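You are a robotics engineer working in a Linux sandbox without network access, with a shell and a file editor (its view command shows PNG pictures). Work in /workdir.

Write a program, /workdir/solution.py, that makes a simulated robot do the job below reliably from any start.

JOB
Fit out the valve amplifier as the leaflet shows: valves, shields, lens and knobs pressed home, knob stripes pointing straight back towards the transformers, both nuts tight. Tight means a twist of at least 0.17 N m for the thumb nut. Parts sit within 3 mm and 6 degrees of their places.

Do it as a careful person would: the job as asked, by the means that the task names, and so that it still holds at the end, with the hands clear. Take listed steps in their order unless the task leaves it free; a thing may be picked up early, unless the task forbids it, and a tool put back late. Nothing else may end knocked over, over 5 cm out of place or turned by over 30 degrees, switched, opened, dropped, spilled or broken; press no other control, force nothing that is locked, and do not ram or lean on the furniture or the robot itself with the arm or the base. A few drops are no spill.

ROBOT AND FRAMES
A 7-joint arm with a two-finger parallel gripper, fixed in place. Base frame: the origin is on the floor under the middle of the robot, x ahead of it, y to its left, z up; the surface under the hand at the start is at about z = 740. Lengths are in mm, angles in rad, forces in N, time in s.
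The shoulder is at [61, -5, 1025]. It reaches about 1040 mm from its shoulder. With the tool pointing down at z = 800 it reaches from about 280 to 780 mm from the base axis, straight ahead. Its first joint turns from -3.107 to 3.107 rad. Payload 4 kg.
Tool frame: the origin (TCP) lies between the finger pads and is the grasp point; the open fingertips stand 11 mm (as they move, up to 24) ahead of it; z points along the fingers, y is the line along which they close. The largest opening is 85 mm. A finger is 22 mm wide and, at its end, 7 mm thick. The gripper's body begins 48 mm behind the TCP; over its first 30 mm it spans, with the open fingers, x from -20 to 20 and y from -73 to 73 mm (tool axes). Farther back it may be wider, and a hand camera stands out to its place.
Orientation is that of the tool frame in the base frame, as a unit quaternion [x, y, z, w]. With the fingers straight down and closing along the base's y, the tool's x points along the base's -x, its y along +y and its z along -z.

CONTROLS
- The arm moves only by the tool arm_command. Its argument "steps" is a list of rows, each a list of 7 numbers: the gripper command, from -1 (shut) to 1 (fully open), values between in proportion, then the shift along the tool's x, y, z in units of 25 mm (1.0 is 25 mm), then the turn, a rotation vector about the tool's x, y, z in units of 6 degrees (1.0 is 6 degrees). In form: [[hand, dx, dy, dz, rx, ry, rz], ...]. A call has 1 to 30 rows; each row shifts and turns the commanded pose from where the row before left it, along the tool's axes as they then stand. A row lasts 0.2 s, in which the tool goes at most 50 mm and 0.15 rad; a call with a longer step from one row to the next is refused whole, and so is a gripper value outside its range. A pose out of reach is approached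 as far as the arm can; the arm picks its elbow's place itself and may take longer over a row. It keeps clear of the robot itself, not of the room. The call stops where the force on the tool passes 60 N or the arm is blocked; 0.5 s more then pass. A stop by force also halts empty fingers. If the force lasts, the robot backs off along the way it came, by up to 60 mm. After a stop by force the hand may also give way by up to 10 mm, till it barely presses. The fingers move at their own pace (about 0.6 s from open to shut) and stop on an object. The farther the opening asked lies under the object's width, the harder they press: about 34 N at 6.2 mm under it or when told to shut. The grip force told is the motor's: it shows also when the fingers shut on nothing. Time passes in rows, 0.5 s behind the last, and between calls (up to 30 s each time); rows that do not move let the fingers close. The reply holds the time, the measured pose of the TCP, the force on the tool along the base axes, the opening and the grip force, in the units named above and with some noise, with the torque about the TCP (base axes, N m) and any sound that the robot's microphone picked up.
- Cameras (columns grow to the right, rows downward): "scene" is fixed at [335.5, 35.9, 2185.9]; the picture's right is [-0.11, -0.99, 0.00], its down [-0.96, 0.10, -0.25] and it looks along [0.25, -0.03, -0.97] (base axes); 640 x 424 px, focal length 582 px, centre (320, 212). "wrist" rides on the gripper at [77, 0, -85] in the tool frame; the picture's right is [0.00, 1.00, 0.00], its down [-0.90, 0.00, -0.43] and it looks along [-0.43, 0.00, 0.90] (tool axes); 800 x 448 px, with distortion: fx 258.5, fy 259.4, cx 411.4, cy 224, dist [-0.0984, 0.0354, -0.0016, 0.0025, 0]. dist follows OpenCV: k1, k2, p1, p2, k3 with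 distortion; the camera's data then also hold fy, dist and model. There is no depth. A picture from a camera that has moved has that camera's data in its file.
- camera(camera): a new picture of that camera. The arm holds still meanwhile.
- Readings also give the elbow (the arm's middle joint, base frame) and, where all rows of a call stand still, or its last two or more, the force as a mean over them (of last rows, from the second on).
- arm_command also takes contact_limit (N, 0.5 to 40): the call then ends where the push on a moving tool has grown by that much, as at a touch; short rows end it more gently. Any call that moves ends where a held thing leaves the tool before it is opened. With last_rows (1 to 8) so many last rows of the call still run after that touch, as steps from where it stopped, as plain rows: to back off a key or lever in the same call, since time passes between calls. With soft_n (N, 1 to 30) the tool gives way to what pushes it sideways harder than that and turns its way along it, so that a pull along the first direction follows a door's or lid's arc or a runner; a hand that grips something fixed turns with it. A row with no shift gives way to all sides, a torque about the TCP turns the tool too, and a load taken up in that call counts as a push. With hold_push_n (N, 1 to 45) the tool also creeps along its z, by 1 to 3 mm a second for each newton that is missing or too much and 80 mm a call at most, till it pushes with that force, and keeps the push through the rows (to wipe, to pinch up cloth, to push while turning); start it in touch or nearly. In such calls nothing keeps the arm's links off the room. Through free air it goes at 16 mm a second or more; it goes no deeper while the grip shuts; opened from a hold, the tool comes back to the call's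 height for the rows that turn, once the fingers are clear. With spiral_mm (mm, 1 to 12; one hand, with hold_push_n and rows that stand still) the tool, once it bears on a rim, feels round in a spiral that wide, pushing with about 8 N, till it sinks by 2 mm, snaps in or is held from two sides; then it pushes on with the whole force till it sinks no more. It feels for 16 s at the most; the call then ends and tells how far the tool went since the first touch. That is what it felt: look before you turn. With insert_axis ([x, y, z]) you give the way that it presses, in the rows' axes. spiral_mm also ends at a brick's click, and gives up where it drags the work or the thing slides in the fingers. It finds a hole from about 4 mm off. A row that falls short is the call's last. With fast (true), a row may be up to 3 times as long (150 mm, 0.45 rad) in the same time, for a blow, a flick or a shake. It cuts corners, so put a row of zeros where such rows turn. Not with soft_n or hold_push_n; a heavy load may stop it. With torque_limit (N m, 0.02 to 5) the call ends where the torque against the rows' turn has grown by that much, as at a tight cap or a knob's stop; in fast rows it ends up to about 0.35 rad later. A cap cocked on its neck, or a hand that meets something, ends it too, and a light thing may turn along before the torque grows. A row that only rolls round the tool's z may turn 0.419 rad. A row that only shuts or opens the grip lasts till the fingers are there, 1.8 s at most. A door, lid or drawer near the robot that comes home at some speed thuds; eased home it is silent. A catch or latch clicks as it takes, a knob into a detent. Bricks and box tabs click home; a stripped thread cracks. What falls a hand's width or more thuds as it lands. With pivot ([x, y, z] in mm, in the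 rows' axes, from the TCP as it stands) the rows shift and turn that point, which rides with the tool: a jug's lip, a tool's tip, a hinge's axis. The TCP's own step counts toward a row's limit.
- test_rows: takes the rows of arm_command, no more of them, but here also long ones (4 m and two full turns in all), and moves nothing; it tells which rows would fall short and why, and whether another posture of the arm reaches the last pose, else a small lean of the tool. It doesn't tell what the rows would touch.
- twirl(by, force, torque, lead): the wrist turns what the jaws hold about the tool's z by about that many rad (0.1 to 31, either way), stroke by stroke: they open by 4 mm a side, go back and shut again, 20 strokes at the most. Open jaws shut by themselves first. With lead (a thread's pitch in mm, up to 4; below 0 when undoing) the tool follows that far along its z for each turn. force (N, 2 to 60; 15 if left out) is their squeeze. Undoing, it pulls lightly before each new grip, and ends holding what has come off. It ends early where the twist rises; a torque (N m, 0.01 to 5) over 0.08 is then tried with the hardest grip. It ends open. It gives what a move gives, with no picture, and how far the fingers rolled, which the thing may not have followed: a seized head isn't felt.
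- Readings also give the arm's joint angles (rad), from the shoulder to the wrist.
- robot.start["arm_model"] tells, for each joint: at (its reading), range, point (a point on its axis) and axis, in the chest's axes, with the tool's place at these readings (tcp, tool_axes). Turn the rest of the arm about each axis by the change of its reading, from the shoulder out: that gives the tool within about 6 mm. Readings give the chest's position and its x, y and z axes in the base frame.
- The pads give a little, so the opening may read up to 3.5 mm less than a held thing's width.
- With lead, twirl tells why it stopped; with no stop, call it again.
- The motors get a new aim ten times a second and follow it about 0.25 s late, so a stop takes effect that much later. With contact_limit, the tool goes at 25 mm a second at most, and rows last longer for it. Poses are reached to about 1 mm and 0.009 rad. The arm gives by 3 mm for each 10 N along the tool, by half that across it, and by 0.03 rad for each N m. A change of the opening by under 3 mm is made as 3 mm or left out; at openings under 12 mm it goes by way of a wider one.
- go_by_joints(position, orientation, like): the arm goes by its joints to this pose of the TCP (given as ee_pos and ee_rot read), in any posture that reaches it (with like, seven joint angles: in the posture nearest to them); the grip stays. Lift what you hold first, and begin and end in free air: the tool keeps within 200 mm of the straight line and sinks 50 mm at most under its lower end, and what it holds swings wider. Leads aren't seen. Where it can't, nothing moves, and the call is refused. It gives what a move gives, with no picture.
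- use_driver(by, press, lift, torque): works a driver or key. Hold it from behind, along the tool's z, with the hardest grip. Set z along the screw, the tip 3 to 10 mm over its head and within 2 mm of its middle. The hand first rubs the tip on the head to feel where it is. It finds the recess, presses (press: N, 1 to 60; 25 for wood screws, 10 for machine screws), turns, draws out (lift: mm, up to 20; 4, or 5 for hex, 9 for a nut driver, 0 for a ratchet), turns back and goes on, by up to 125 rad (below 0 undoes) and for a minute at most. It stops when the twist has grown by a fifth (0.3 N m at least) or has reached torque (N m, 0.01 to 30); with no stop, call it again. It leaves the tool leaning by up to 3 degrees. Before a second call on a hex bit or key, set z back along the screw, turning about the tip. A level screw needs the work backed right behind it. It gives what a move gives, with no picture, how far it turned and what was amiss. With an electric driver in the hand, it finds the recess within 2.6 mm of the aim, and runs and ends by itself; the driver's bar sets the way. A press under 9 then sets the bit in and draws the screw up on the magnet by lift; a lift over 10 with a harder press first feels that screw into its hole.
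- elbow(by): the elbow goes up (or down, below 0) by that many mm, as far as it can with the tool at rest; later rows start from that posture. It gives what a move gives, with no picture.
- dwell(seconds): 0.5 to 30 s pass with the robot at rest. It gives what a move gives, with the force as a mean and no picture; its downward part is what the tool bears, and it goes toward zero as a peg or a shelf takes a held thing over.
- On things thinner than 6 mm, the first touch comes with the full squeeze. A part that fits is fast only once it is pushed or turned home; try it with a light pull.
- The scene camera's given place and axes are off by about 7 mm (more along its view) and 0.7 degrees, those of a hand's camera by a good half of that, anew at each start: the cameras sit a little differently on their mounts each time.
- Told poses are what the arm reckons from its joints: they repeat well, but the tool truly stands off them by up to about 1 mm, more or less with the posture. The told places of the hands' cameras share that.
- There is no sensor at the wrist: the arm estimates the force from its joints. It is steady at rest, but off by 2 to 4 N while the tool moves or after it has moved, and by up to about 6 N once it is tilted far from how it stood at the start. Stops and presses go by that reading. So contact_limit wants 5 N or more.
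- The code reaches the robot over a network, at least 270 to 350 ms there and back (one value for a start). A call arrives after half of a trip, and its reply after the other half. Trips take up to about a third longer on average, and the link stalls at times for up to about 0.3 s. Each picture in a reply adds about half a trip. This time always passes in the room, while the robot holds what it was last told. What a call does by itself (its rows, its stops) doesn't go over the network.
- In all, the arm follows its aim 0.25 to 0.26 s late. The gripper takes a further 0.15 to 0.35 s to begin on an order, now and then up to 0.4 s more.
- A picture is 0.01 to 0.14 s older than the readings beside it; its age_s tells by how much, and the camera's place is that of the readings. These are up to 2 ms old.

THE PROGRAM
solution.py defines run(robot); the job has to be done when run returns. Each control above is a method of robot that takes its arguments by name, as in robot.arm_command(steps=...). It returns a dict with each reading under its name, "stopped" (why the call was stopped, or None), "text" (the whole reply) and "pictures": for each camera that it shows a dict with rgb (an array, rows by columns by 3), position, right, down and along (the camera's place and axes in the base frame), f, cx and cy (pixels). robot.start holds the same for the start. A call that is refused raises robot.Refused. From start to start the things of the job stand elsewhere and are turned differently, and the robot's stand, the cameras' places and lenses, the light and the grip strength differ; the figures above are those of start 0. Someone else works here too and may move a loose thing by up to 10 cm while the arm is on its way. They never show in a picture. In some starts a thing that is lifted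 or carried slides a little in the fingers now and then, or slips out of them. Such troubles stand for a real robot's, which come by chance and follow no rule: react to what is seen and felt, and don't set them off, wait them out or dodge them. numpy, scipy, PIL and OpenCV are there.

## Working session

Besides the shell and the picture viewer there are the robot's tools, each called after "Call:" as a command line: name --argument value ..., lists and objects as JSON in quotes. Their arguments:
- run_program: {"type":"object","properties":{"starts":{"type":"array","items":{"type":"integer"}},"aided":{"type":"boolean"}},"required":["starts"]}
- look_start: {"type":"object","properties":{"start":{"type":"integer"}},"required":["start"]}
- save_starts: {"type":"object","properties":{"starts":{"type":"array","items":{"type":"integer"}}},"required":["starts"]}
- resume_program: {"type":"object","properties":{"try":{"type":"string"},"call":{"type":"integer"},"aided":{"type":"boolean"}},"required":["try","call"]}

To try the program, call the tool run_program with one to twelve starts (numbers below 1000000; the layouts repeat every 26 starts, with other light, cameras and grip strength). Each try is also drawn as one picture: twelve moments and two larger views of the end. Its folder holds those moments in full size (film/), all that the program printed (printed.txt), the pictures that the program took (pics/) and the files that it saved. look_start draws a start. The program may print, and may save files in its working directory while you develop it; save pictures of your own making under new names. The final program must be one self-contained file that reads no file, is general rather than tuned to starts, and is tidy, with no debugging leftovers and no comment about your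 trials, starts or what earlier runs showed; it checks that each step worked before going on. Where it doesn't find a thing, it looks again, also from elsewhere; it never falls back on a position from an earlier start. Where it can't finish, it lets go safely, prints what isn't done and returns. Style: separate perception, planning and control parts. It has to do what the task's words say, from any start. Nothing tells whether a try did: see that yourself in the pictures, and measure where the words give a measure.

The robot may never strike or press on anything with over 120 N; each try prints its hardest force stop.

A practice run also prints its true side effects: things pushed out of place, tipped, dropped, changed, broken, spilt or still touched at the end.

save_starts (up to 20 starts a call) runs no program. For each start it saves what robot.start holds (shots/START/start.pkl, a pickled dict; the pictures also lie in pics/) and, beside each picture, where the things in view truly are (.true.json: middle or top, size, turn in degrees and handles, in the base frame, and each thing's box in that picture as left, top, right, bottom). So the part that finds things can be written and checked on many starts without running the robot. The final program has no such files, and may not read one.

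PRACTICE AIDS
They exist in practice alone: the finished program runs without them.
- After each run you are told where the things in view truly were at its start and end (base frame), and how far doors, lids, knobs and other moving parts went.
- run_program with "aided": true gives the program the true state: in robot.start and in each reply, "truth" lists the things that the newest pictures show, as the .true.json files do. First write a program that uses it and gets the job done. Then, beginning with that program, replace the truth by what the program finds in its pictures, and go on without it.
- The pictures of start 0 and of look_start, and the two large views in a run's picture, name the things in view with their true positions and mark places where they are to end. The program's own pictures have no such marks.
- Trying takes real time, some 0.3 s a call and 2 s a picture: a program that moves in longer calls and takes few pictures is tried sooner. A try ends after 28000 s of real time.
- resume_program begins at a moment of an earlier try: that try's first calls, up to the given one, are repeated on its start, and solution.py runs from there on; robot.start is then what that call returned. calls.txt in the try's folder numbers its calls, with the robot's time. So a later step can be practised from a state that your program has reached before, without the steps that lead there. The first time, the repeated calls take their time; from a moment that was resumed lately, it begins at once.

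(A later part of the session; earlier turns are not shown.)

Call:
run_program --starts '[16,42,68,94,21,47,73,99]' --aided true

```text
start 16: the program ran to its end; ended at 271 s after 108 calls; force stops 0; side effects: none; picture: runs/034_start16/film.png
truly, at the start (base frame, mm): valve amplifier middle [625.0, -360.0, 821.0], turned -90.0 degrees; valve guard middle [695.0, -689.0, 757.0], turned -116.0 degrees; small valve middle [674.0, -118.0, 750.0], turned -67.0 degrees; small valve middle [763.0, -110.0, 750.0], turned 127.0 degrees; small valve middle [638.0, 123.0, 750.0], turned 166.0 degrees; output valve middle [581.0, 96.0, 755.0], turned -106.0 degrees; output valve middle [440.0, -389.0, 755.0], turned 76.0 degrees; rectifier valve middle [716.0, 103.0, 758.0], turned -84.0 degrees; valve shield middle [738.0, 26.0, 754.0], turned 76.0 degrees; valve shield middle [400.0, -15.0, 754.0], turned 32.0 degrees; valve shield middle [459.0, -226.0, 754.0], turned -74.0 degrees; amplifier knob middle [561.0, -569.0, 748.0], turned 134.0 degrees; amplifier knob middle [485.0, -560.0, 748.0], turned -129.0 degrees; amplifier knob middle [469.0, -668.0, 748.0], turned -109.0 degrees; amplifier knob middle [404.0, -758.0, 748.0], turned 93.0 degrees; lamp lens middle [565.0, -700.0, 748.0], turned -137.0 degrees
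truly, at the end (base frame, mm): valve amplifier middle [625.0, -360.0, 821.0], turned -90.0 degrees; valve guard middle [637.0, -359.0, 889.0], turned -90.0 degrees; small valve middle [674.0, -118.0, 750.0], turned -67.0 degrees; small valve middle [763.0, -110.0, 750.0], turned 127.0 degrees; small valve middle [638.0, 123.0, 750.0], turned 166.0 degrees; output valve middle [581.0, 96.0, 755.0], turned -106.0 degrees; output valve middle [440.0, -389.0, 755.0], turned 76.0 degrees; rectifier valve middle [716.0, 103.0, 758.0], turned -84.0 degrees; valve shield middle [738.0, 26.0, 754.0], turned 76.0 degrees; valve shield middle [400.0, -15.0, 754.0], turned 32.0 degrees; valve shield middle [459.0, -226.0, 754.0], turned -74.0 degrees; amplifier knob middle [561.0, -569.0, 748.0], turned 134.0 degrees; amplifier knob middle [485.0, -560.0, 748.0], turned -129.0 degrees; amplifier knob middle [469.0, -668.0, 748.0], turned -109.0 degrees; amplifier knob middle [404.0, -758.0, 748.0], turned 93.0 degrees; lamp lens middle [565.0, -700.0, 748.0], turned -137.0 degrees
Not fitted: output valve, output valve, rectifier valve, small valve, small valve, small valve, valve shield, valve shield, valve shield, valve guard, thumb nut, thumb nut, knob, knob, knob, knob, lamp lens

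start 42: the program ran to its end; ended at 627 s after 307 calls; force stops 0; side effects: none; picture: runs/034_start42/film.png
truly, at the start (base frame, mm): valve amplifier middle [625.0, -360.0, 821.0], turned -90.0 degrees; valve guard middle [694.0, -689.0, 757.0], turned -116.0 degrees; small valve middle [673.0, -118.0, 750.0], turned -67.0 degrees; small valve middle [763.0, -110.0, 750.0], turned 126.0 degrees; small valve middle [638.0, 123.0, 750.0], turned 166.0 degrees; output valve middle [581.0, 96.0, 755.0], turned -106.0 degrees; output valve middle [439.0, -390.0, 755.0], turned 76.0 degrees; rectifier valve middle [716.0, 103.0, 758.0], turned -84.0 degrees; valve shield middle [738.0, 25.0, 754.0], turned 76.0 degrees; valve shield middle [400.0, -15.0, 754.0], turned 32.0 degrees; valve shield middle [459.0, -226.0, 754.0], turned -74.0 degrees; amplifier knob middle [560.0, -569.0, 748.0], turned 134.0 degrees; amplifier knob middle [485.0, -560.0, 748.0], turned -129.0 degrees; amplifier knob middle [468.0, -668.0, 748.0], turned -109.0 degrees; amplifier knob middle [403.0, -758.0, 748.0], turned 93.0 degrees; lamp lens middle [565.0, -700.0, 748.0], turned -137.0 degrees
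truly, at the end (base frame, mm): valve amplifier middle [625.0, -360.0, 821.0], turned -90.0 degrees; valve guard middle [395.0, 201.0, 743.0], turned -74.0 degrees; small valve middle [673.0, -118.0, 750.0], turned -67.0 degrees; small valve middle [763.0, -110.0, 750.0], turned 126.0 degrees; small valve middle [638.0, 123.0, 750.0], turned 166.0 degrees; output valve middle [581.0, 96.0, 755.0], turned -106.0 degrees; output valve middle [439.0, -390.0, 755.0], turned 76.0 degrees; rectifier valve middle [716.0, 103.0, 758.0], turned -84.0 degrees; valve shield middle [738.0, 25.0, 754.0], turned 76.0 degrees; valve shield middle [400.0, -15.0, 754.0], turned 32.0 degrees; valve shield middle [459.0, -226.0, 754.0], turned -74.0 degrees; amplifier knob middle [560.0, -569.0, 748.0], turned 134.0 degrees; amplifier knob middle [485.0, -560.0, 748.0], turned -129.0 degrees; amplifier knob middle [468.0, -668.0, 748.0], turned -109.0 degrees; amplifier knob middle [403.0, -758.0, 748.0], turned 93.0 degrees; lamp lens middle [565.0, -700.0, 748.0], turned -137.0 degrees
Stopped: a valve guard could not be found or fitted
Not fitted: output valve, output valve, rectifier valve, small valve, small valve, small valve, valve shield, valve shield, valve shield, valve guard, thumb nut, thumb nut, knob, knob, knob, knob, lamp lens

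start 68: the program ran to its end; ended at 367 s after 143 calls; force stops 0; side effects: none; picture: runs/034_start68/film.png
truly, at the start (base frame, mm): valve amplifier middle [625.0, -360.0, 821.0], turned -90.0 degrees; valve guard middle [695.0, -689.0, 757.0], turned -116.0 degrees; small valve middle [674.0, -118.0, 750.0], turned -67.0 degrees; small valve middle [763.0, -110.0, 750.0], turned 127.0 degrees; small valve middle [638.0, 123.0, 750.0], turned 166.0 degrees; output valve middle [581.0, 96.0, 755.0], turned -106.0 degrees; output valve middle [440.0, -389.0, 755.0], turned 76.0 degrees; rectifier valve middle [716.0, 103.0, 758.0], turned -84.0 degrees; valve shield middle [738.0, 26.0, 754.0], turned 76.0 degrees; valve shield middle [400.0, -15.0, 754.0], turned 32.0 degrees; valve shield middle [459.0, -226.0, 754.0], turned -74.0 degrees; amplifier knob middle [561.0, -569.0, 748.0], turned 134.0 degrees; amplifier knob middle [485.0, -560.0, 748.0], turned -129.0 degrees; amplifier knob middle [469.0, -668.0, 748.0], turned -109.0 degrees; amplifier knob middle [404.0, -758.0, 748.0], turned 93.0 degrees; lamp lens middle [565.0, -700.0, 748.0], turned -137.0 degrees
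truly, at the end (base frame, mm): valve amplifier middle [625.0, -360.0, 821.0], turned -90.0 degrees; valve guard middle [638.0, -359.0, 889.0], turned -90.0 degrees; small valve middle [674.0, -118.0, 750.0], turned -67.0 degrees; small valve middle [763.0, -110.0, 750.0], turned 127.0 degrees; small valve middle [638.0, 123.0, 750.0], turned 166.0 degrees; output valve middle [581.0, 96.0, 755.0], turned -106.0 degrees; output valve middle [440.0, -389.0, 755.0], turned 76.0 degrees; rectifier valve middle [716.0, 103.0, 758.0], turned -84.0 degrees; valve shield middle [738.0, 26.0, 754.0], turned 76.0 degrees; valve shield middle [400.0, -15.0, 754.0], turned 32.0 degrees; valve shield middle [459.0, -226.0, 754.0], turned -74.0 degrees; amplifier knob middle [561.0, -569.0, 748.0], turned 134.0 degrees; amplifier knob middle [485.0, -560.0, 748.0], turned -129.0 degrees; amplifier knob middle [469.0, -668.0, 748.0], turned -109.0 degrees; amplifier knob middle [404.0, -758.0, 748.0], turned 93.0 degrees; lamp lens middle [565.0, -700.0, 748.0], turned -137.0 degrees
Not fitted: output valve, output valve, rectifier valve, small valve, small valve, small valve, valve shield, valve shield, valve shield, valve guard, thumb nut, thumb nut, knob, knob, knob, knob, lamp lens

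start 94: the program ran to its end; ended at 508 s after 307 calls; force stops 0; side effects: amp guard is still touched; picture: runs/034_start94/film.png
truly, at the start (base frame, mm): valve amplifier middle [625.0, -360.0, 821.0], turned -90.0 degrees; valve guard middle [695.0, -689.0, 757.0], turned -116.0 degrees; small valve middle [674.0, -118.0, 750.0], turned -67.0 degrees; small valve middle [763.0, -110.0, 750.0], turned 127.0 degrees; small valve middle [638.0, 123.0, 750.0], turned 166.0 degrees; output valve middle [581.0, 96.0, 755.0], turned -106.0 degrees; output valve middle [440.0, -389.0, 755.0], turned 76.0 degrees; rectifier valve middle [716.0, 103.0, 758.0], turned -84.0 degrees; valve shield middle [738.0, 26.0, 754.0], turned 76.0 degrees; valve shield middle [400.0, -15.0, 754.0], turned 32.0 degrees; valve shield middle [459.0, -226.0, 754.0], turned -74.0 degrees; amplifier knob middle [561.0, -569.0, 748.0], turned 134.0 degrees; amplifier knob middle [485.0, -560.0, 748.0], turned -129.0 degrees; amplifier knob middle [469.0, -668.0, 748.0], turned -109.0 degrees; amplifier knob middle [404.0, -758.0, 748.0], turned 93.0 degrees; lamp lens middle [565.0, -700.0, 748.0], turned -137.0 degrees
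truly, at the end (base frame, mm): valve amplifier middle [625.0, -360.0, 821.0], turned -90.0 degrees; valve guard middle [635.0, -358.0, 981.0], turned -90.0 degrees; small valve middle [674.0, -118.0, 750.0], turned -67.0 degrees; small valve middle [763.0, -110.0, 750.0], turned 127.0 degrees; output valve middle [581.0, 96.0, 755.0], turned -106.0 degrees; output valve middle [440.0, -389.0, 755.0], turned 76.0 degrees; valve shield middle [738.0, 26.0, 754.0], turned 76.0 degrees; valve shield middle [400.0, -15.0, 754.0], turned 32.0 degrees; valve shield middle [459.0, -226.0, 754.0], turned -74.0 degrees; amplifier knob middle [561.0, -569.0, 748.0], turned 134.0 degrees; amplifier knob middle [485.0, -560.0, 748.0], turned -129.0 degrees; amplifier knob middle [469.0, -668.0, 748.0], turned -109.0 degrees; amplifier knob middle [404.0, -758.0, 748.0], turned 93.0 degrees; lamp lens middle [565.0, -700.0, 748.0], turned -137.0 degrees; thumb nut middle [441.0, -481.0, 747.0], turned -108.0 degrees; thumb nut middle [389.0, -593.0, 747.0], turned 134.0 degrees
Stopped: there is no room to lay a part down
Stopped: there is no room to lay a part down
Not fitted: output valve, output valve, rectifier valve, small valve, small valve, small valve, valve shield, valve shield, valve shield, valve guard, thumb nut, thumb nut, knob, knob, knob, knob, lamp lens

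start 21: the program ran to its end; ended at 321 s after 106 calls; force stops 0; side effects: none; picture: runs/034_start21/film.png
truly, at the start (base frame, mm): valve amplifier middle [725.0, -10.0, 821.0], turned -90.0 degrees; valve guard middle [783.0, -322.0, 757.0], turned -88.0 degrees; small valve middle [568.0, 276.0, 750.0], turned 116.0 degrees; small valve middle [663.0, 440.0, 750.0], turned -9.0 degrees; small valve middle [562.0, 107.0, 750.0], turned 43.0 degrees; output valve middle [574.0, 408.0, 755.0], turned 109.0 degrees; output valve middle [490.0, -16.0, 755.0], turned -89.0 degrees; rectifier valve middle [762.0, 333.0, 758.0], turned 137.0 degrees; valve shield middle [534.0, 189.0, 754.0], turned -153.0 degrees; valve shield middle [974.0, 239.0, 754.0], turned -26.0 degrees; valve shield middle [910.0, 344.0, 754.0], turned -147.0 degrees; amplifier knob middle [531.0, -159.0, 748.0], turned 97.0 degrees; amplifier knob middle [520.0, -221.0, 748.0], turned -104.0 degrees; amplifier knob middle [690.0, -203.0, 748.0], turned -69.0 degrees; amplifier knob middle [557.0, -271.0, 748.0], turned -25.0 degrees; lamp lens middle [561.0, -367.0, 748.0], turned 173.0 degrees
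truly, at the end (base frame, mm): valve amplifier middle [725.0, -10.0, 821.0], turned -90.0 degrees; valve guard middle [783.0, -322.0, 757.0], turned -88.0 degrees; small valve middle [568.0, 276.0, 750.0], turned 116.0 degrees; small valve middle [663.0, 440.0, 750.0], turned -9.0 degrees; small valve middle [562.0, 107.0, 750.0], turned 43.0 degrees; output valve middle [490.0, -16.0, 755.0], turned -89.0 degrees; rectifier valve middle [762.0, 333.0, 758.0], turned 137.0 degrees; valve shield middle [534.0, 189.0, 754.0], turned -153.0 degrees; valve shield middle [931.0, 263.0, 754.0], turned 78.0 degrees; valve shield middle [910.0, 344.0, 754.0], turned -147.0 degrees; amplifier knob middle [531.0, -159.0, 748.0], turned 97.0 degrees; amplifier knob middle [520.0, -221.0, 748.0], turned -104.0 degrees; amplifier knob middle [690.0, -203.0, 748.0], turned -69.0 degrees; amplifier knob middle [557.0, -271.0, 748.0], turned -25.0 degrees; lamp lens middle [561.0, -367.0, 748.0], turned 173.0 degrees; thumb nut middle [578.0, -84.0, 747.0], turned 115.0 degrees
Stopped: moved
Not fitted: output valve, output valve, rectifier valve, small valve, small valve, small valve, valve shield, valve shield, valve shield, valve guard, thumb nut, thumb nut, knob, knob, knob, knob, lamp lens

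start 47: the program ran to its end; ended at 531 s after 179 calls; force stops 0; side effects: none; picture: runs/034_start47/film.png
truly, at the start (base frame, mm): valve amplifier middle [725.0, -10.0, 821.0], turned -90.0 degrees; valve guard middle [783.0, -322.0, 757.0], turned -88.0 degrees; small valve middle [568.0, 276.0, 750.0], turned 116.0 degrees; small valve middle [663.0, 440.0, 750.0], turned -9.0 degrees; small valve middle [562.0, 107.0, 750.0], turned 43.0 degrees; output valve middle [574.0, 408.0, 755.0], turned 109.0 degrees; output valve middle [490.0, -16.0, 755.0], turned -89.0 degrees; rectifier valve middle [762.0, 333.0, 758.0], turned 137.0 degrees; valve shield middle [534.0, 189.0, 754.0], turned -153.0 degrees; valve shield middle [974.0, 239.0, 754.0], turned -26.0 degrees; valve shield middle [910.0, 344.0, 754.0], turned -147.0 degrees; amplifier knob middle [531.0, -159.0, 748.0], turned 97.0 degrees; amplifier knob middle [520.0, -221.0, 748.0], turned -104.0 degrees; amplifier knob middle [690.0, -203.0, 748.0], turned -69.0 degrees; amplifier knob middle [557.0, -271.0, 748.0], turned -25.0 degrees; lamp lens middle [561.0, -367.0, 748.0], turned 173.0 degrees
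truly, at the end (base frame, mm): valve amplifier middle [725.0, -10.0, 821.0], turned -90.0 degrees; valve guard middle [783.0, -322.0, 757.0], turned -88.0 degrees; small valve middle [568.0, 276.0, 750.0], turned 116.0 degrees; small valve middle [663.0, 440.0, 750.0], turned -9.0 degrees; small valve middle [562.0, 107.0, 750.0], turned 43.0 degrees; output valve middle [490.0, -16.0, 755.0], turned -89.0 degrees; rectifier valve middle [762.0, 333.0, 758.0], turned 137.0 degrees; valve shield middle [534.0, 189.0, 754.0], turned -153.0 degrees; valve shield middle [958.0, 261.0, 754.0], turned 59.0 degrees; valve shield middle [910.0, 344.0, 754.0], turned -147.0 degrees; amplifier knob middle [531.0, -159.0, 748.0], turned 97.0 degrees; amplifier knob middle [520.0, -221.0, 748.0], turned -104.0 degrees; amplifier knob middle [690.0, -203.0, 748.0], turned -69.0 degrees; amplifier knob middle [557.0, -271.0, 748.0], turned -25.0 degrees; lamp lens middle [561.0, -367.0, 748.0], turned 173.0 degrees; thumb nut middle [578.0, -84.0, 747.0], turned 115.0 degrees
Stopped: a valve shield could not be found or fitted
Not fitted: output valve, output valve, rectifier valve, small valve, small valve, small valve, valve shield, valve shield, valve shield, valve guard, thumb nut, thumb nut, knob, knob, knob, knob, lamp lens

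start 73: the program ran to its end; ended at 319 s after 109 calls; force stops 0; side effects: none; picture: runs/034_start73/film.png
truly, at the start (base frame, mm): valve amplifier middle [725.0, -10.0, 821.0], turned -90.0 degrees; valve guard middle [783.0, -322.0, 757.0], turned -88.0 degrees; small valve middle [568.0, 276.0, 750.0], turned 116.0 degrees; small valve middle [663.0, 440.0, 750.0], turned -9.0 degrees; small valve middle [562.0, 107.0, 750.0], turned 43.0 degrees; output valve middle [574.0, 408.0, 755.0], turned 109.0 degrees; output valve middle [490.0, -16.0, 755.0], turned -89.0 degrees; rectifier valve middle [762.0, 333.0, 758.0], turned 137.0 degrees; valve shield middle [534.0, 189.0, 754.0], turned -153.0 degrees; valve shield middle [974.0, 239.0, 754.0], turned -26.0 degrees; valve shield middle [910.0, 344.0, 754.0], turned -147.0 degrees; amplifier knob middle [531.0, -159.0, 748.0], turned 97.0 degrees; amplifier knob middle [520.0, -221.0, 748.0], turned -104.0 degrees; amplifier knob middle [690.0, -203.0, 748.0], turned -69.0 degrees; amplifier knob middle [557.0, -271.0, 748.0], turned -25.0 degrees; lamp lens middle [561.0, -367.0, 748.0], turned 173.0 degrees
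truly, at the end (base frame, mm): valve amplifier middle [725.0, -10.0, 821.0], turned -90.0 degrees; valve guard middle [783.0, -322.0, 757.0], turned -88.0 degrees; small valve middle [568.0, 276.0, 750.0], turned 116.0 degrees; small valve middle [663.0, 440.0, 750.0], turned -9.0 degrees; small valve middle [562.0, 107.0, 750.0], turned 43.0 degrees; output valve middle [574.0, 408.0, 755.0], turned 109.0 degrees; output valve middle [490.0, -16.0, 755.0], turned -89.0 degrees; rectifier valve middle [762.0, 333.0, 758.0], turned 137.0 degrees; valve shield middle [534.0, 189.0, 754.0], turned -153.0 degrees; valve shield middle [932.0, 257.0, 754.0], turned -120.0 degrees; valve shield middle [910.0, 344.0, 754.0], turned -147.0 degrees; amplifier knob middle [531.0, -159.0, 748.0], turned 97.0 degrees; amplifier knob middle [520.0, -221.0, 748.0], turned -104.0 degrees; amplifier knob middle [690.0, -203.0, 748.0], turned -69.0 degrees; amplifier knob middle [557.0, -271.0, 748.0], turned -25.0 degrees; lamp lens middle [561.0, -367.0, 748.0], turned 173.0 degrees
Stopped: moved
Not fitted: output valve, output valve, rectifier valve, small valve, small valve, small valve, valve shield, valve shield, valve shield, valve guard, thumb nut, thumb nut, knob, knob, knob, knob, lamp lens

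start 99: the program ran to its end; ended at 486 s after 170 calls; force stops 0; side effects: none; picture: runs/034_start99/film.png
truly, at the start (base frame, mm): valve amplifier middle [725.0, -10.0, 821.0], turned -90.0 degrees; valve guard middle [783.0, -322.0, 757.0], turned -88.0 degrees; small valve middle [568.0, 276.0, 750.0], turned 116.0 degrees; small valve middle [663.0, 440.0, 750.0], turned -9.0 degrees; small valve middle [562.0, 107.0, 750.0], turned 43.0 degrees; output valve middle [574.0, 408.0, 755.0], turned 109.0 degrees; output valve middle [490.0, -16.0, 755.0], turned -89.0 degrees; rectifier valve middle [762.0, 333.0, 758.0], turned 137.0 degrees; valve shield middle [534.0, 189.0, 754.0], turned -153.0 degrees; valve shield middle [974.0, 239.0, 754.0], turned -26.0 degrees; valve shield middle [910.0, 344.0, 754.0], turned -147.0 degrees; amplifier knob middle [531.0, -159.0, 748.0], turned 97.0 degrees; amplifier knob middle [520.0, -221.0, 748.0], turned -104.0 degrees; amplifier knob middle [690.0, -203.0, 748.0], turned -69.0 degrees; amplifier knob middle [557.0, -271.0, 748.0], turned -25.0 degrees; lamp lens middle [561.0, -367.0, 748.0], turned 173.0 degrees
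truly, at the end (base frame, mm): valve amplifier middle [725.0, -10.0, 821.0], turned -90.0 degrees; valve guard middle [783.0, -322.0, 757.0], turned -88.0 degrees; small valve middle [568.0, 276.0, 750.0], turned 116.0 degrees; small valve middle [663.0, 440.0, 750.0], turned -9.0 degrees; small valve middle [562.0, 107.0, 750.0], turned 43.0 degrees; output valve middle [490.0, -16.0, 755.0], turned -89.0 degrees; rectifier valve middle [762.0, 333.0, 758.0], turned 137.0 degrees; valve shield middle [534.0, 189.0, 754.0], turned -153.0 degrees; valve shield middle [1002.0, 340.0, 754.0], turned 68.0 degrees; valve shield middle [910.0, 344.0, 754.0], turned -147.0 degrees; amplifier knob middle [531.0, -159.0, 748.0], turned 97.0 degrees; amplifier knob middle [520.0, -221.0, 748.0], turned -104.0 degrees; amplifier knob middle [690.0, -203.0, 748.0], turned -69.0 degrees; amplifier knob middle [557.0, -271.0, 748.0], turned -25.0 degrees; lamp lens middle [561.0, -367.0, 748.0], turned 173.0 degrees; thumb nut middle [578.0, -84.0, 747.0], turned 115.0 degrees
Stopped: a valve shield could not be found or fitted
Not fitted: output valve, output valve, rectifier valve, small valve, small valve, small valve, valve shield, valve shield, valve shield, valve guard, thumb nut, thumb nut, knob, knob, knob, knob, lamp lens
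```

```bash
cd /workdir; ls; ls runs | tail -12; wc -l src/*; cp -r src tmp/src_034
```

```text
dev
lib.py
pics
runs
shots
solution.py
src
start0
tmp
033_start18
033_start19
033_start21
033_start3
034_start16
034_start21
034_start42
034_start47
034_start68
034_start73
034_start94
034_start99
    87 src/a1_base.py
    77 src/a2_things.py
   117 src/a3_parts.py
   268 src/b1_view.py
   232 src/b2_parts.py
   252 src/b3_room.py
    88 src/c1_kin.py
   163 src/c2_plan.py
   309 src/c3_planner.py
    72 src/c4_looks.py
   115 src/d_control.py
   443 src/e_job.py
  2223 total
```

```bash
cd /workdir; cat src/e_job.py
```

```text
# ======================================================================================
# The job
# ======================================================================================

ATTEMPTS = 14               # for each place
TIGHT = 0.25                # N m
THREAD_PITCH = 1.0
LIGHT_PUSH, TRIAL_PUSH, SPIRAL_PUSH, FULL_PUSH = 8.0, 12.0, 28.0, 36.0
MOST_SLIDE = 12.0           # how far a part may give way in the fingers while it is pressed


class Unfinished(Exception):
    """The job cannot go on."""


class Job:
    def __init__(self, robot):
        self.arm = Arm(robot)
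        self.planner = Planner(Kinematics(robot.start))
        self.correction = np.zeros(6)
        self.bench = None
        self.load = None            # the held part, in the tool frame
        self.fetched = set()        # parts that were laid on a free spot
        self.to_do = [kind for kind in LEAFLET_ORDER for _ in kind.places]

    def say(self, *words):
        print(*words)

    # ---- Getting about and looking ----

    def room(self):
        return self.bench.room() if self.bench else HeightMap(np.zeros(3))

    def travel(self, pose, near=None):
        """Swings through free air to a pose; False if there is no way."""
        kin, arm, room = self.planner.kin, self.arm, self.room()
        goal, _ = kin.posture(pose, *((arm.joints, 1.0) if near is None else (near, 5.0)))
        if goal is None or not hand_is_clear(room, [pose], arm.gap, roomy=True)[0]:
            return False
        if np.linalg.norm(pose.p - arm.pose.p) < 60 and np.abs(goal - arm.joints).max() < 0.3:
            return arm.follow([pose])
        route = self.planner.route(arm.joints, goal, room, arm.gap, self.load)
        if not route:
            self.say("  no route", arm.joints.round(1), goal.round(1))
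        for posture in route or ():
            way = self.planner.poses_along(arm.joints, posture, 12)[1:]
            way[-1] = pose if posture is goal else way[-1]
            if not arm.swing(way, posture):
                return False
        return bool(route) and np.linalg.norm(pose.p - arm.pose.p) < 8

    def go_over(self, hold):
        return self.travel(hold.way[-1], hold.posture)

    def shoot(self):
        return View(self.arm.picture(), self.arm.gap, self.correction)

    def look_from(self, poses):
        self.arm.set_opening(FULL_OPENING)
        return [self.shoot() for pose in poses if self.travel(self.planner.pulled_in(pose))]

    def sight_amplifier(self, pose):
        """The amplifier's rough pose, or None, and the view of it; a doubtful match gets a second look."""
        score, rough, views = 0.0, None, self.look_from([pose])
        if views:
            score, rough = find_amplifier(views[0])
        if 0.45 < score < 0.65 and 300 < np.linalg.norm(rough.p[:2]) < 950:
            views = self.look_from([overview_of(rough.p)]) or views
            score, rough = find_amplifier(views[0])
        return rough if score > 0.56 else None, views

    def find_bench(self):
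        """Finds the amplifier and what stands round it, and learns how the camera is mounted."""
        for attempt, pose in enumerate(overview_poses()):
            rough, views = self.sight_amplifier(pose)
            if not rough:
                continue
            views += self.look_from([*calibration_poses(rough, 0.3 * attempt), *survey_poses(rough, 0.03 * attempt)])
            amp, correction = calibrate(views, rough) or (None, None)
            leaflet = amp and find_leaflet(views, amp)
            if leaflet:
                self.correction = correction
                self.bench = Bench(amp, leaflet, fit_riser(views, leaflet), find_rack(views, amp, 560, 178))
                self.note_parts(views, amp.p, 640)
                self.bench.strangers = map_strangers(views, self.bench)
                return
        raise Unfinished("the amplifier and its leaflet were not found")

    def note_parts(self, views, centre, half):
        """Looks anew for the loose parts round a centre; a known part that no view could show is kept."""
        bench, room = self.bench, self.bench.room()
        expected = [part for part in bench.loose if np.abs(part.pose.p - centre)[:2].max() < half - 60
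                    and best_views(part.pose.p, views, 1, room.clear_sight)]
        bench.loose = [part for part in bench.loose if part not in expected]
        bench.loose += find_parts(views, bench, centre, half, expected)
        bench.guard_rest = bench.guard_rest or next((part.pose for part in bench.loose if part.kind is GUARD), None)

    def look_round(self, point):
        views, rack = self.look_from(poses_over(point)), self.bench.rack
        if views and rack and np.linalg.norm(rack.p - point) < 200:
            self.bench.rack = find_rack(views, rack, 40, 16) or rack
        self.note_parts(views, point, 200)

    def search(self, attempt):
        views = self.look_from(survey_poses(self.bench.amp, 0.13 * (attempt % 3 - 1)))
        self.note_parts(views, self.bench.amp.p, 760)

    # ---- Taking a part ----

    def back_out(self, hold):
        """Goes from where the tool is, at or near a hold, up the hold's way."""
        low = self.arm.pose.shifted(way_out(hold.tool) * max(hold.way[0].p[2] - self.arm.pose.p[2], 0))
        self.arm.follow([low], 10.0)
        self.arm.follow([pose for pose in hold.way[1:] if pose.p[2] > low.p[2] or pose is hold.way[-1]])

    def look_closely(self, part, hold):
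        """Goes most of the way to a hold and notes where the part lies; False if it is not about where it was."""
        arm = self.arm
        arm.set_opening(FULL_OPENING)
        if not self.go_over(hold):
            self.planner.mishaps.append(hold.tool)
            return False
        views, way = [self.shoot()], stand_off(hold, 65)
        if not hand_is_clear(self.room(), way, FULL_OPENING, roomy=True).all():
            arm.set_opening(hold.opening)
        if not arm.follow(way[1:]):
            self.planner.mishaps.append(hold.tool)
            self.back_out(hold)
            return False
        seen = examine(part, views + [self.shoot()], self.bench)
        moved = np.linalg.norm(seen.pose.p - part.pose.p)
        self.say(f"  seen {seen.score:.2f} moved {moved:.1f} {math.degrees(angle_between(seen.pose.axis, part.pose.axis)):.0f}")
        if self.bench.believes(seen) and moved < 12:
            part.pose, part.score = seen.pose, seen.score
            return True
        self.planner.mishaps.append(hold.tool)
        self.back_out(hold)
        self.look_round(part.pose.p)
        return False

    def enter(self, hold):
        """Goes from over a hold into it; False if something is in the way."""
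        arm = self.arm
        arm.set_opening(hold.opening)
        if not arm.follow([pose for pose in hold.way[1:2] if pose.p[2] < arm.pose.p[2]] + hold.way[:1], 12.0):
            return False
        arm.settle(hold.way[0])
        return arm.feel_to(hold.tool)

    def take(self, part, plan, replan):
        """Picks a part up; gives the plan as fitted to a close look, or None."""
        if not self.look_closely(part, plan.grip):
            return None
        arm, rough, plan = self.arm, plan, replan(plan.grip.tool)
        if not plan or plan.cost > rough.cost + 2.5:
            self.say("  plan lost")
            self.planner.mishaps.append(rough.grip.tool)
            self.back_out(rough.grip)
            return None
        if self.enter(plan.grip):
            tool = arm.pose
            arm.set_opening(0)
            self.say(f"  gap {arm.gap - part.kind.width:.1f} off", (tool.p - plan.grip.tool.p).round(1))
            if arm.holds(part.kind):
                self.bench.loose.remove(part)
                self.load = plan.load
            else:
                arm.set_opening(plan.grip.opening)
        else:
            self.say("  touched", (arm.pose.p - plan.grip.tool.p).round(1))
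        if not self.load:
            self.planner.mishaps.append(plan.grip.tool)
        self.back_out(plan.grip)
        if self.still_holding():
            return plan
        self.look_round(part.pose.p)
        return None

    def still_holding(self):
        if self.load and not self.arm.holds(self.load.kind):
            self.say("  lost", self.arm.gap, self.arm.pose.p.round())
            self.load = None
        return self.load is not None

    # ---- Moving a part to where it is easier to take ----

    def lay_down(self, release):
        """Lays the held part on the table; True if it was let go there."""
        arm = self.arm
        if not self.go_over(release) or not self.still_holding():
            return False
        lowered = arm.follow(release.way[1::-1])
        if lowered:
            arm.feel_to(release.tool.shifted(-2 * Z), 5)
            self.say("  laid", (arm.pose.p - release.tool.p).round(1))
        laid = self.still_holding() and lowered
        if laid:
            part = Part(self.load.kind, release.tool @ self.load.pose)
            part.pose, self.load = come_to_rest(part, self.bench.supports()), None
            arm.set_opening(release.opening)
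            self.bench.loose.append(part)
            self.fetched.add(part)
        self.back_out(release)
        return laid

    def put_away_load(self):
        """Lays the held part, if there is one, on a free spot."""
        releases = self.planner.putting_down(self.bench, self.load, self.arm.joints) if self.still_holding() else ()
        for release in releases:
            if self.lay_down(release):
                self.look_round(release.tool.p)
            if not self.still_holding():
                break
        if self.load:
            raise Unfinished("there is no room to lay a part down")

    def fetch(self, part, plan):
        plan = self.take(part, plan, lambda like: self.planner.fetching(self.bench, part, self.arm.joints, like))
        if plan and self.lay_down(plan.release) and plan.grip.opening > part.kind.width + 15:
            self.look_round((plan.release.tool @ plan.load.pose).p)

    def shove(self, part, plan):
        arm, before = self.arm, part.pose.p
        if not self.look_closely(part, plan.start):
            return
        start, end = (plan.start.shifted(part.pose.p - before), plan.end.shifted(part.pose.p - before))
        run = end.tool.p - start.tool.p
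        if self.enter(start.shifted(8 * plan.on_top * Z)):
            if plan.on_top:
                arm.drag(start.tool, run)
            else:
                arm.feel_to(end.tool, 12)
        if np.linalg.norm(arm.pose.p - start.tool.p) < np.linalg.norm(arm.pose.p - end.tool.p):
            self.planner.mishaps.append(start.tool)
        self.say("  shoved", (arm.pose.p - end.tool.p).round(1))
        self.back_out(end.shifted((arm.pose.p - end.tool.p) * [1, 1, 0]))
        self.look_round(before + run / 2)

    # ---- Fitting a part ----

    def soundings(self, kind, lines):
        """Sets the held part down along one upright line of the tool after another.

        Yields the line, the force read in free air, and how far over its seat the part stands.
        """
        arm, seat = self.arm, lines[0].p[2]
        hover, arm.sounds = arm.pose.p[2], ""
        for line in lines:
            arm.follow([arm.pose.at_height(hover), line.at_height(hover)])
            arm.settle(line.at_height(hover))
            unloaded = arm.force[2]
            arm.feel_to(line.at_height(seat - 8), 6)
            self.say("  touch", (arm.pose.p - lines[0].p).round(1))
            if not self.still_holding():
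                return
            yield line, unloaded, arm.pose.p[2] - seat
            hover = max(seat + kind.rim + 5, arm.pose.p[2] + 4)

    def press_home(self, kind, release):
        """Finds the hole or the collar under the held part and presses it home; True if it snapped."""
        arm, seat, bottomed = self.arm, release.p[2], 0
        spirals = [4, 6, 8] if kind.rubs else []
        for line, unloaded, short in self.soundings(kind, probing_lines(release, kind)):
            arm.press_down(line, unloaded, FULL_PUSH if short < 5 else TRIAL_PUSH, FULL_PUSH, seat - MOST_SLIDE)
            self.say("  press", (arm.pose.p - release.p).round(1), arm.snapped)
            if spirals and not arm.snapped and arm.pose.p[2] > seat + 6:
                arm.spiral_in(spirals.pop(0), SPIRAL_PUSH)
                self.say("  spiral", (arm.pose.p - release.p).round(1), arm.snapped)
            bottomed += arm.pose.p[2] < seat + 5
            if arm.snapped or bottomed == 2 or arm.pose.p[2] < seat - 0.7 * MOST_SLIDE:
                break
        return arm.snapped

    def set_on_studs(self, kind, release):
        """Lowers the held guard or nut over the studs; True if it went down over them."""
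        arm, lines, highest = self.arm, probing_lines(release, kind), None
        for line, unloaded, short in self.soundings(kind, lines[:7] + lines):
            if highest is None or short < highest - 0.5:
                arm.press_down(line, unloaded, LIGHT_PUSH, LIGHT_PUSH, release.p[2] - 4)
                short = arm.pose.p[2] - release.p[2]
                self.say("  press", (self.arm.pose.p - release.p).round(1), False)
            highest = max(short, highest or short)
            if short < (4 if kind is GUARD else max(7.5, highest - 3)):
                return True
        return False

    def stripe_error(self, place):
        """How far the stripe of the knob in the fingers is turned from straight back, or None if it is not seen."""
        seat = self.bench.seat(KNOB, place, KNOB.yaws[0])
        seen = stripe_pose(Pose(seat.R, self.arm.pose(self.load.pose.p)), self.shoot(), 60)
        self.say("  stripe", seen and round(math.degrees(wrap(bearing(seen.R[:, 0]) - bearing(seat.R[:, 0]))), 1))
        return seen and wrap(bearing(seen.R[:, 0]) - bearing(seat.R[:, 0]))

    def slip_on_shaft(self, release):
        """Finds the shaft under the held knob; gives the force read in free air, or None if it is not found."""
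        arm, on_shaft, spirals = self.arm, release.p[2] + 6, [4, 6, 8]
        for line, unloaded, _ in self.soundings(KNOB, probing_lines(release, KNOB)):
            if arm.pose.p[2] > on_shaft:
                arm.press_down(line, unloaded, LIGHT_PUSH, LIGHT_PUSH, on_shaft)
                self.say("  press", (arm.pose.p - release.p).round(1), False)
            if arm.pose.p[2] > on_shaft and spirals:
                arm.spiral_in(spirals.pop(0), LIGHT_PUSH)
                self.say("  spiral", (arm.pose.p - release.p).round(1), arm.snapped)
            if arm.pose.p[2] <= on_shaft:
                return unloaded
        return None

    def fit_knob(self, place, release):
        """Slips the held knob on its shaft, turns its stripe straight back and presses it home; True if it snapped."""
        arm, shaft = self.arm, self.bench.seat(KNOB, place).p
        error = self.stripe_error(place)
        unloaded = None if error is None else self.slip_on_shaft(release.turned(-Z * error, shaft))
        if unloaded is None:
            return False
        for _ in range(4):
            error = self.stripe_error(place)
            if abs(error or 0) < math.radians(1.7):
                break
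            arm.twist(-error, shaft)
        if not arm.snapped:
            arm.press_down(arm.pose, unloaded, FULL_PUSH, FULL_PUSH, release.p[2] - MOST_SLIDE)
        self.say("  press", (arm.pose.p - release.p).round(1), arm.snapped)
        return arm.snapped

    def straddle_nut(self, place):
        """Brings the open fingers round a nut that sits on its stud; gives the hold."""
        for _ in range(4):
            hold = self.planner.screwing(self.bench, place, self.arm.joints)
            if not hold:
                break
            if self.go_over(hold):
                if self.enter(hold):
                    return hold
                self.back_out(hold)
            self.planner.mishaps.append(hold.tool)
        raise Unfinished("a nut on its stud could not be taken hold of")

    def tighten(self, place):
        """Screws down a nut that sits on its stud."""
        arm, hold, confirmed = self.arm, self.straddle_nut(place), 0
        for _ in range(25):
            confirmed = confirmed + 1 if arm.screw_down(6, TIGHT, THREAD_PITCH) else 0
            self.say("  twirl", (arm.pose.p - hold.tool.p).round(1), confirmed, arm.text.split("fingers rolled")[-1].split())
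            if arm.gap < NUT.width + 6:
                arm.set_opening(hold.opening)
            rolled = axes_from(hold.tool.axis, arm.pose.R[:, 0])
            if confirmed == 2:
                break
            arm.settle(Pose(rolled, hold.tool.p))
        self.back_out(replace(hold, way=[Pose(rolled, pose.p) for pose in hold.way]))
        if confirmed < 2:
            raise Unfinished("a nut did not get tight")

    def seat(self, kind, place, release):
        """Brings the held part from over its place on to it; True if it got there."""
        if not self.arm.follow(release.way[1::-1]):
            return False
        if kind in (GUARD, NUT):
            return self.set_on_studs(kind, release.tool)
        return self.fit_knob(place, release.tool) if kind is KNOB else self.press_home(kind, release.tool)

    def install(self, part, place, plan):
        arm, kind = self.arm, part.kind
        plan = self.take(part, plan, lambda like: self.planner.fitting(self.bench, part, place, arm.joints, like))
        if not plan or not self.go_over(plan.release) or not self.still_holding():
            return
        seated = self.seat(kind, place, plan.release)
        if seated:
            self.bench.fitted[kind, place] = Part(kind, plan.release.tool @ plan.load.pose)
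            self.load = None
            arm.set_opening(plan.release.opening)
        elif self.still_holding():
            self.planner.mishaps.append(plan.release.tool)
        self.back_out(plan.release)
        if seated and kind is NUT:
            self.tighten(place)

    # ---- The whole job ----

    def moves(self, kind, place, shove_first):
        """Moves that would bring a place a step nearer to being filled, the most promising first."""
        planner, bench, near = self.planner, self.bench, self.arm.joints
        parts = sorted((part for part in bench.loose if part.kind is kind),
                       key=lambda part: (part not in self.fetched, planner.trouble_at(part.pose.p)))
        last_resorts = []
        if parts and shove_first:
            yield self.shove, parts[0], planner.shoving(bench, parts[0], near)
        for part in parts:
            direct = planner.fitting(bench, part, place, near)
            if direct and (direct.cost < 8 or part in self.fetched):
                yield self.install, part, place, direct
            fetch = None if part in self.fetched else planner.fetching(bench, part, near)
            if fetch and fetch.grip.cost < 10:
                yield self.fetch, part, fetch
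            last_resorts += [(self.install, part, place, direct), (self.fetch, part, fetch)]
        for part in parts:
            yield self.shove, part, planner.shoving(bench, part, near)
        yield from last_resorts

    def fill(self, kind, place):
        setbacks = 0
        for attempt in range(ATTEMPTS):
            missing, mishaps = len(self.bench.missing()), len(self.planner.mishaps)
            moves = self.moves(kind, place, shove_first=setbacks % 3 == 2)
            action, *arguments = next((move for move in moves if move[-1]), [None])
            if action:
                self.say(kind.name, place, {"install": "fit"}.get(action.__name__, action.__name__), arguments[0].pose.p[:2].round(), round(getattr(arguments[-1], "cost", 0), 1))
                action(*arguments)
                self.put_away_load()
            if (kind, place) in self.bench.fitted:
                return
            setbacks = setbacks + 1 if len(self.planner.mishaps) > mishaps else 0
            if not action or len(self.bench.missing()) > missing:
                self.say(f"{kind.name} search")
                self.search(attempt)
        raise Unfinished(f"a {kind.name} could not be found or fitted")

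    def work(self):
        self.find_bench()
        for kind in LEAFLET_ORDER:
            for place in sorted(kind.places, key=lambda place: -np.linalg.norm(self.bench.seat(kind, place).p[:2])):
                self.fill(kind, place)
                self.to_do.remove(kind)

    def let_go(self):
        """Rises clear of everything and lays down what is still held."""
        self.arm.feel_to(self.planner.pulled_in(self.arm.pose.at_height(max(self.arm.pose.p[2], TRAVEL_Z))), 15)
        self.put_away_load()


def run(robot):
    job = Job(robot)
    for step in (job.work, job.let_go):
        try:
            step()
        except (Unfinished, robot.Refused) as reason:
            print("Stopped:", reason)
    if job.to_do:
        print("Not fitted:", ", ".join(kind.name for kind in job.to_do))
    else:
        print("All parts are fitted and both nuts are tight.")
```

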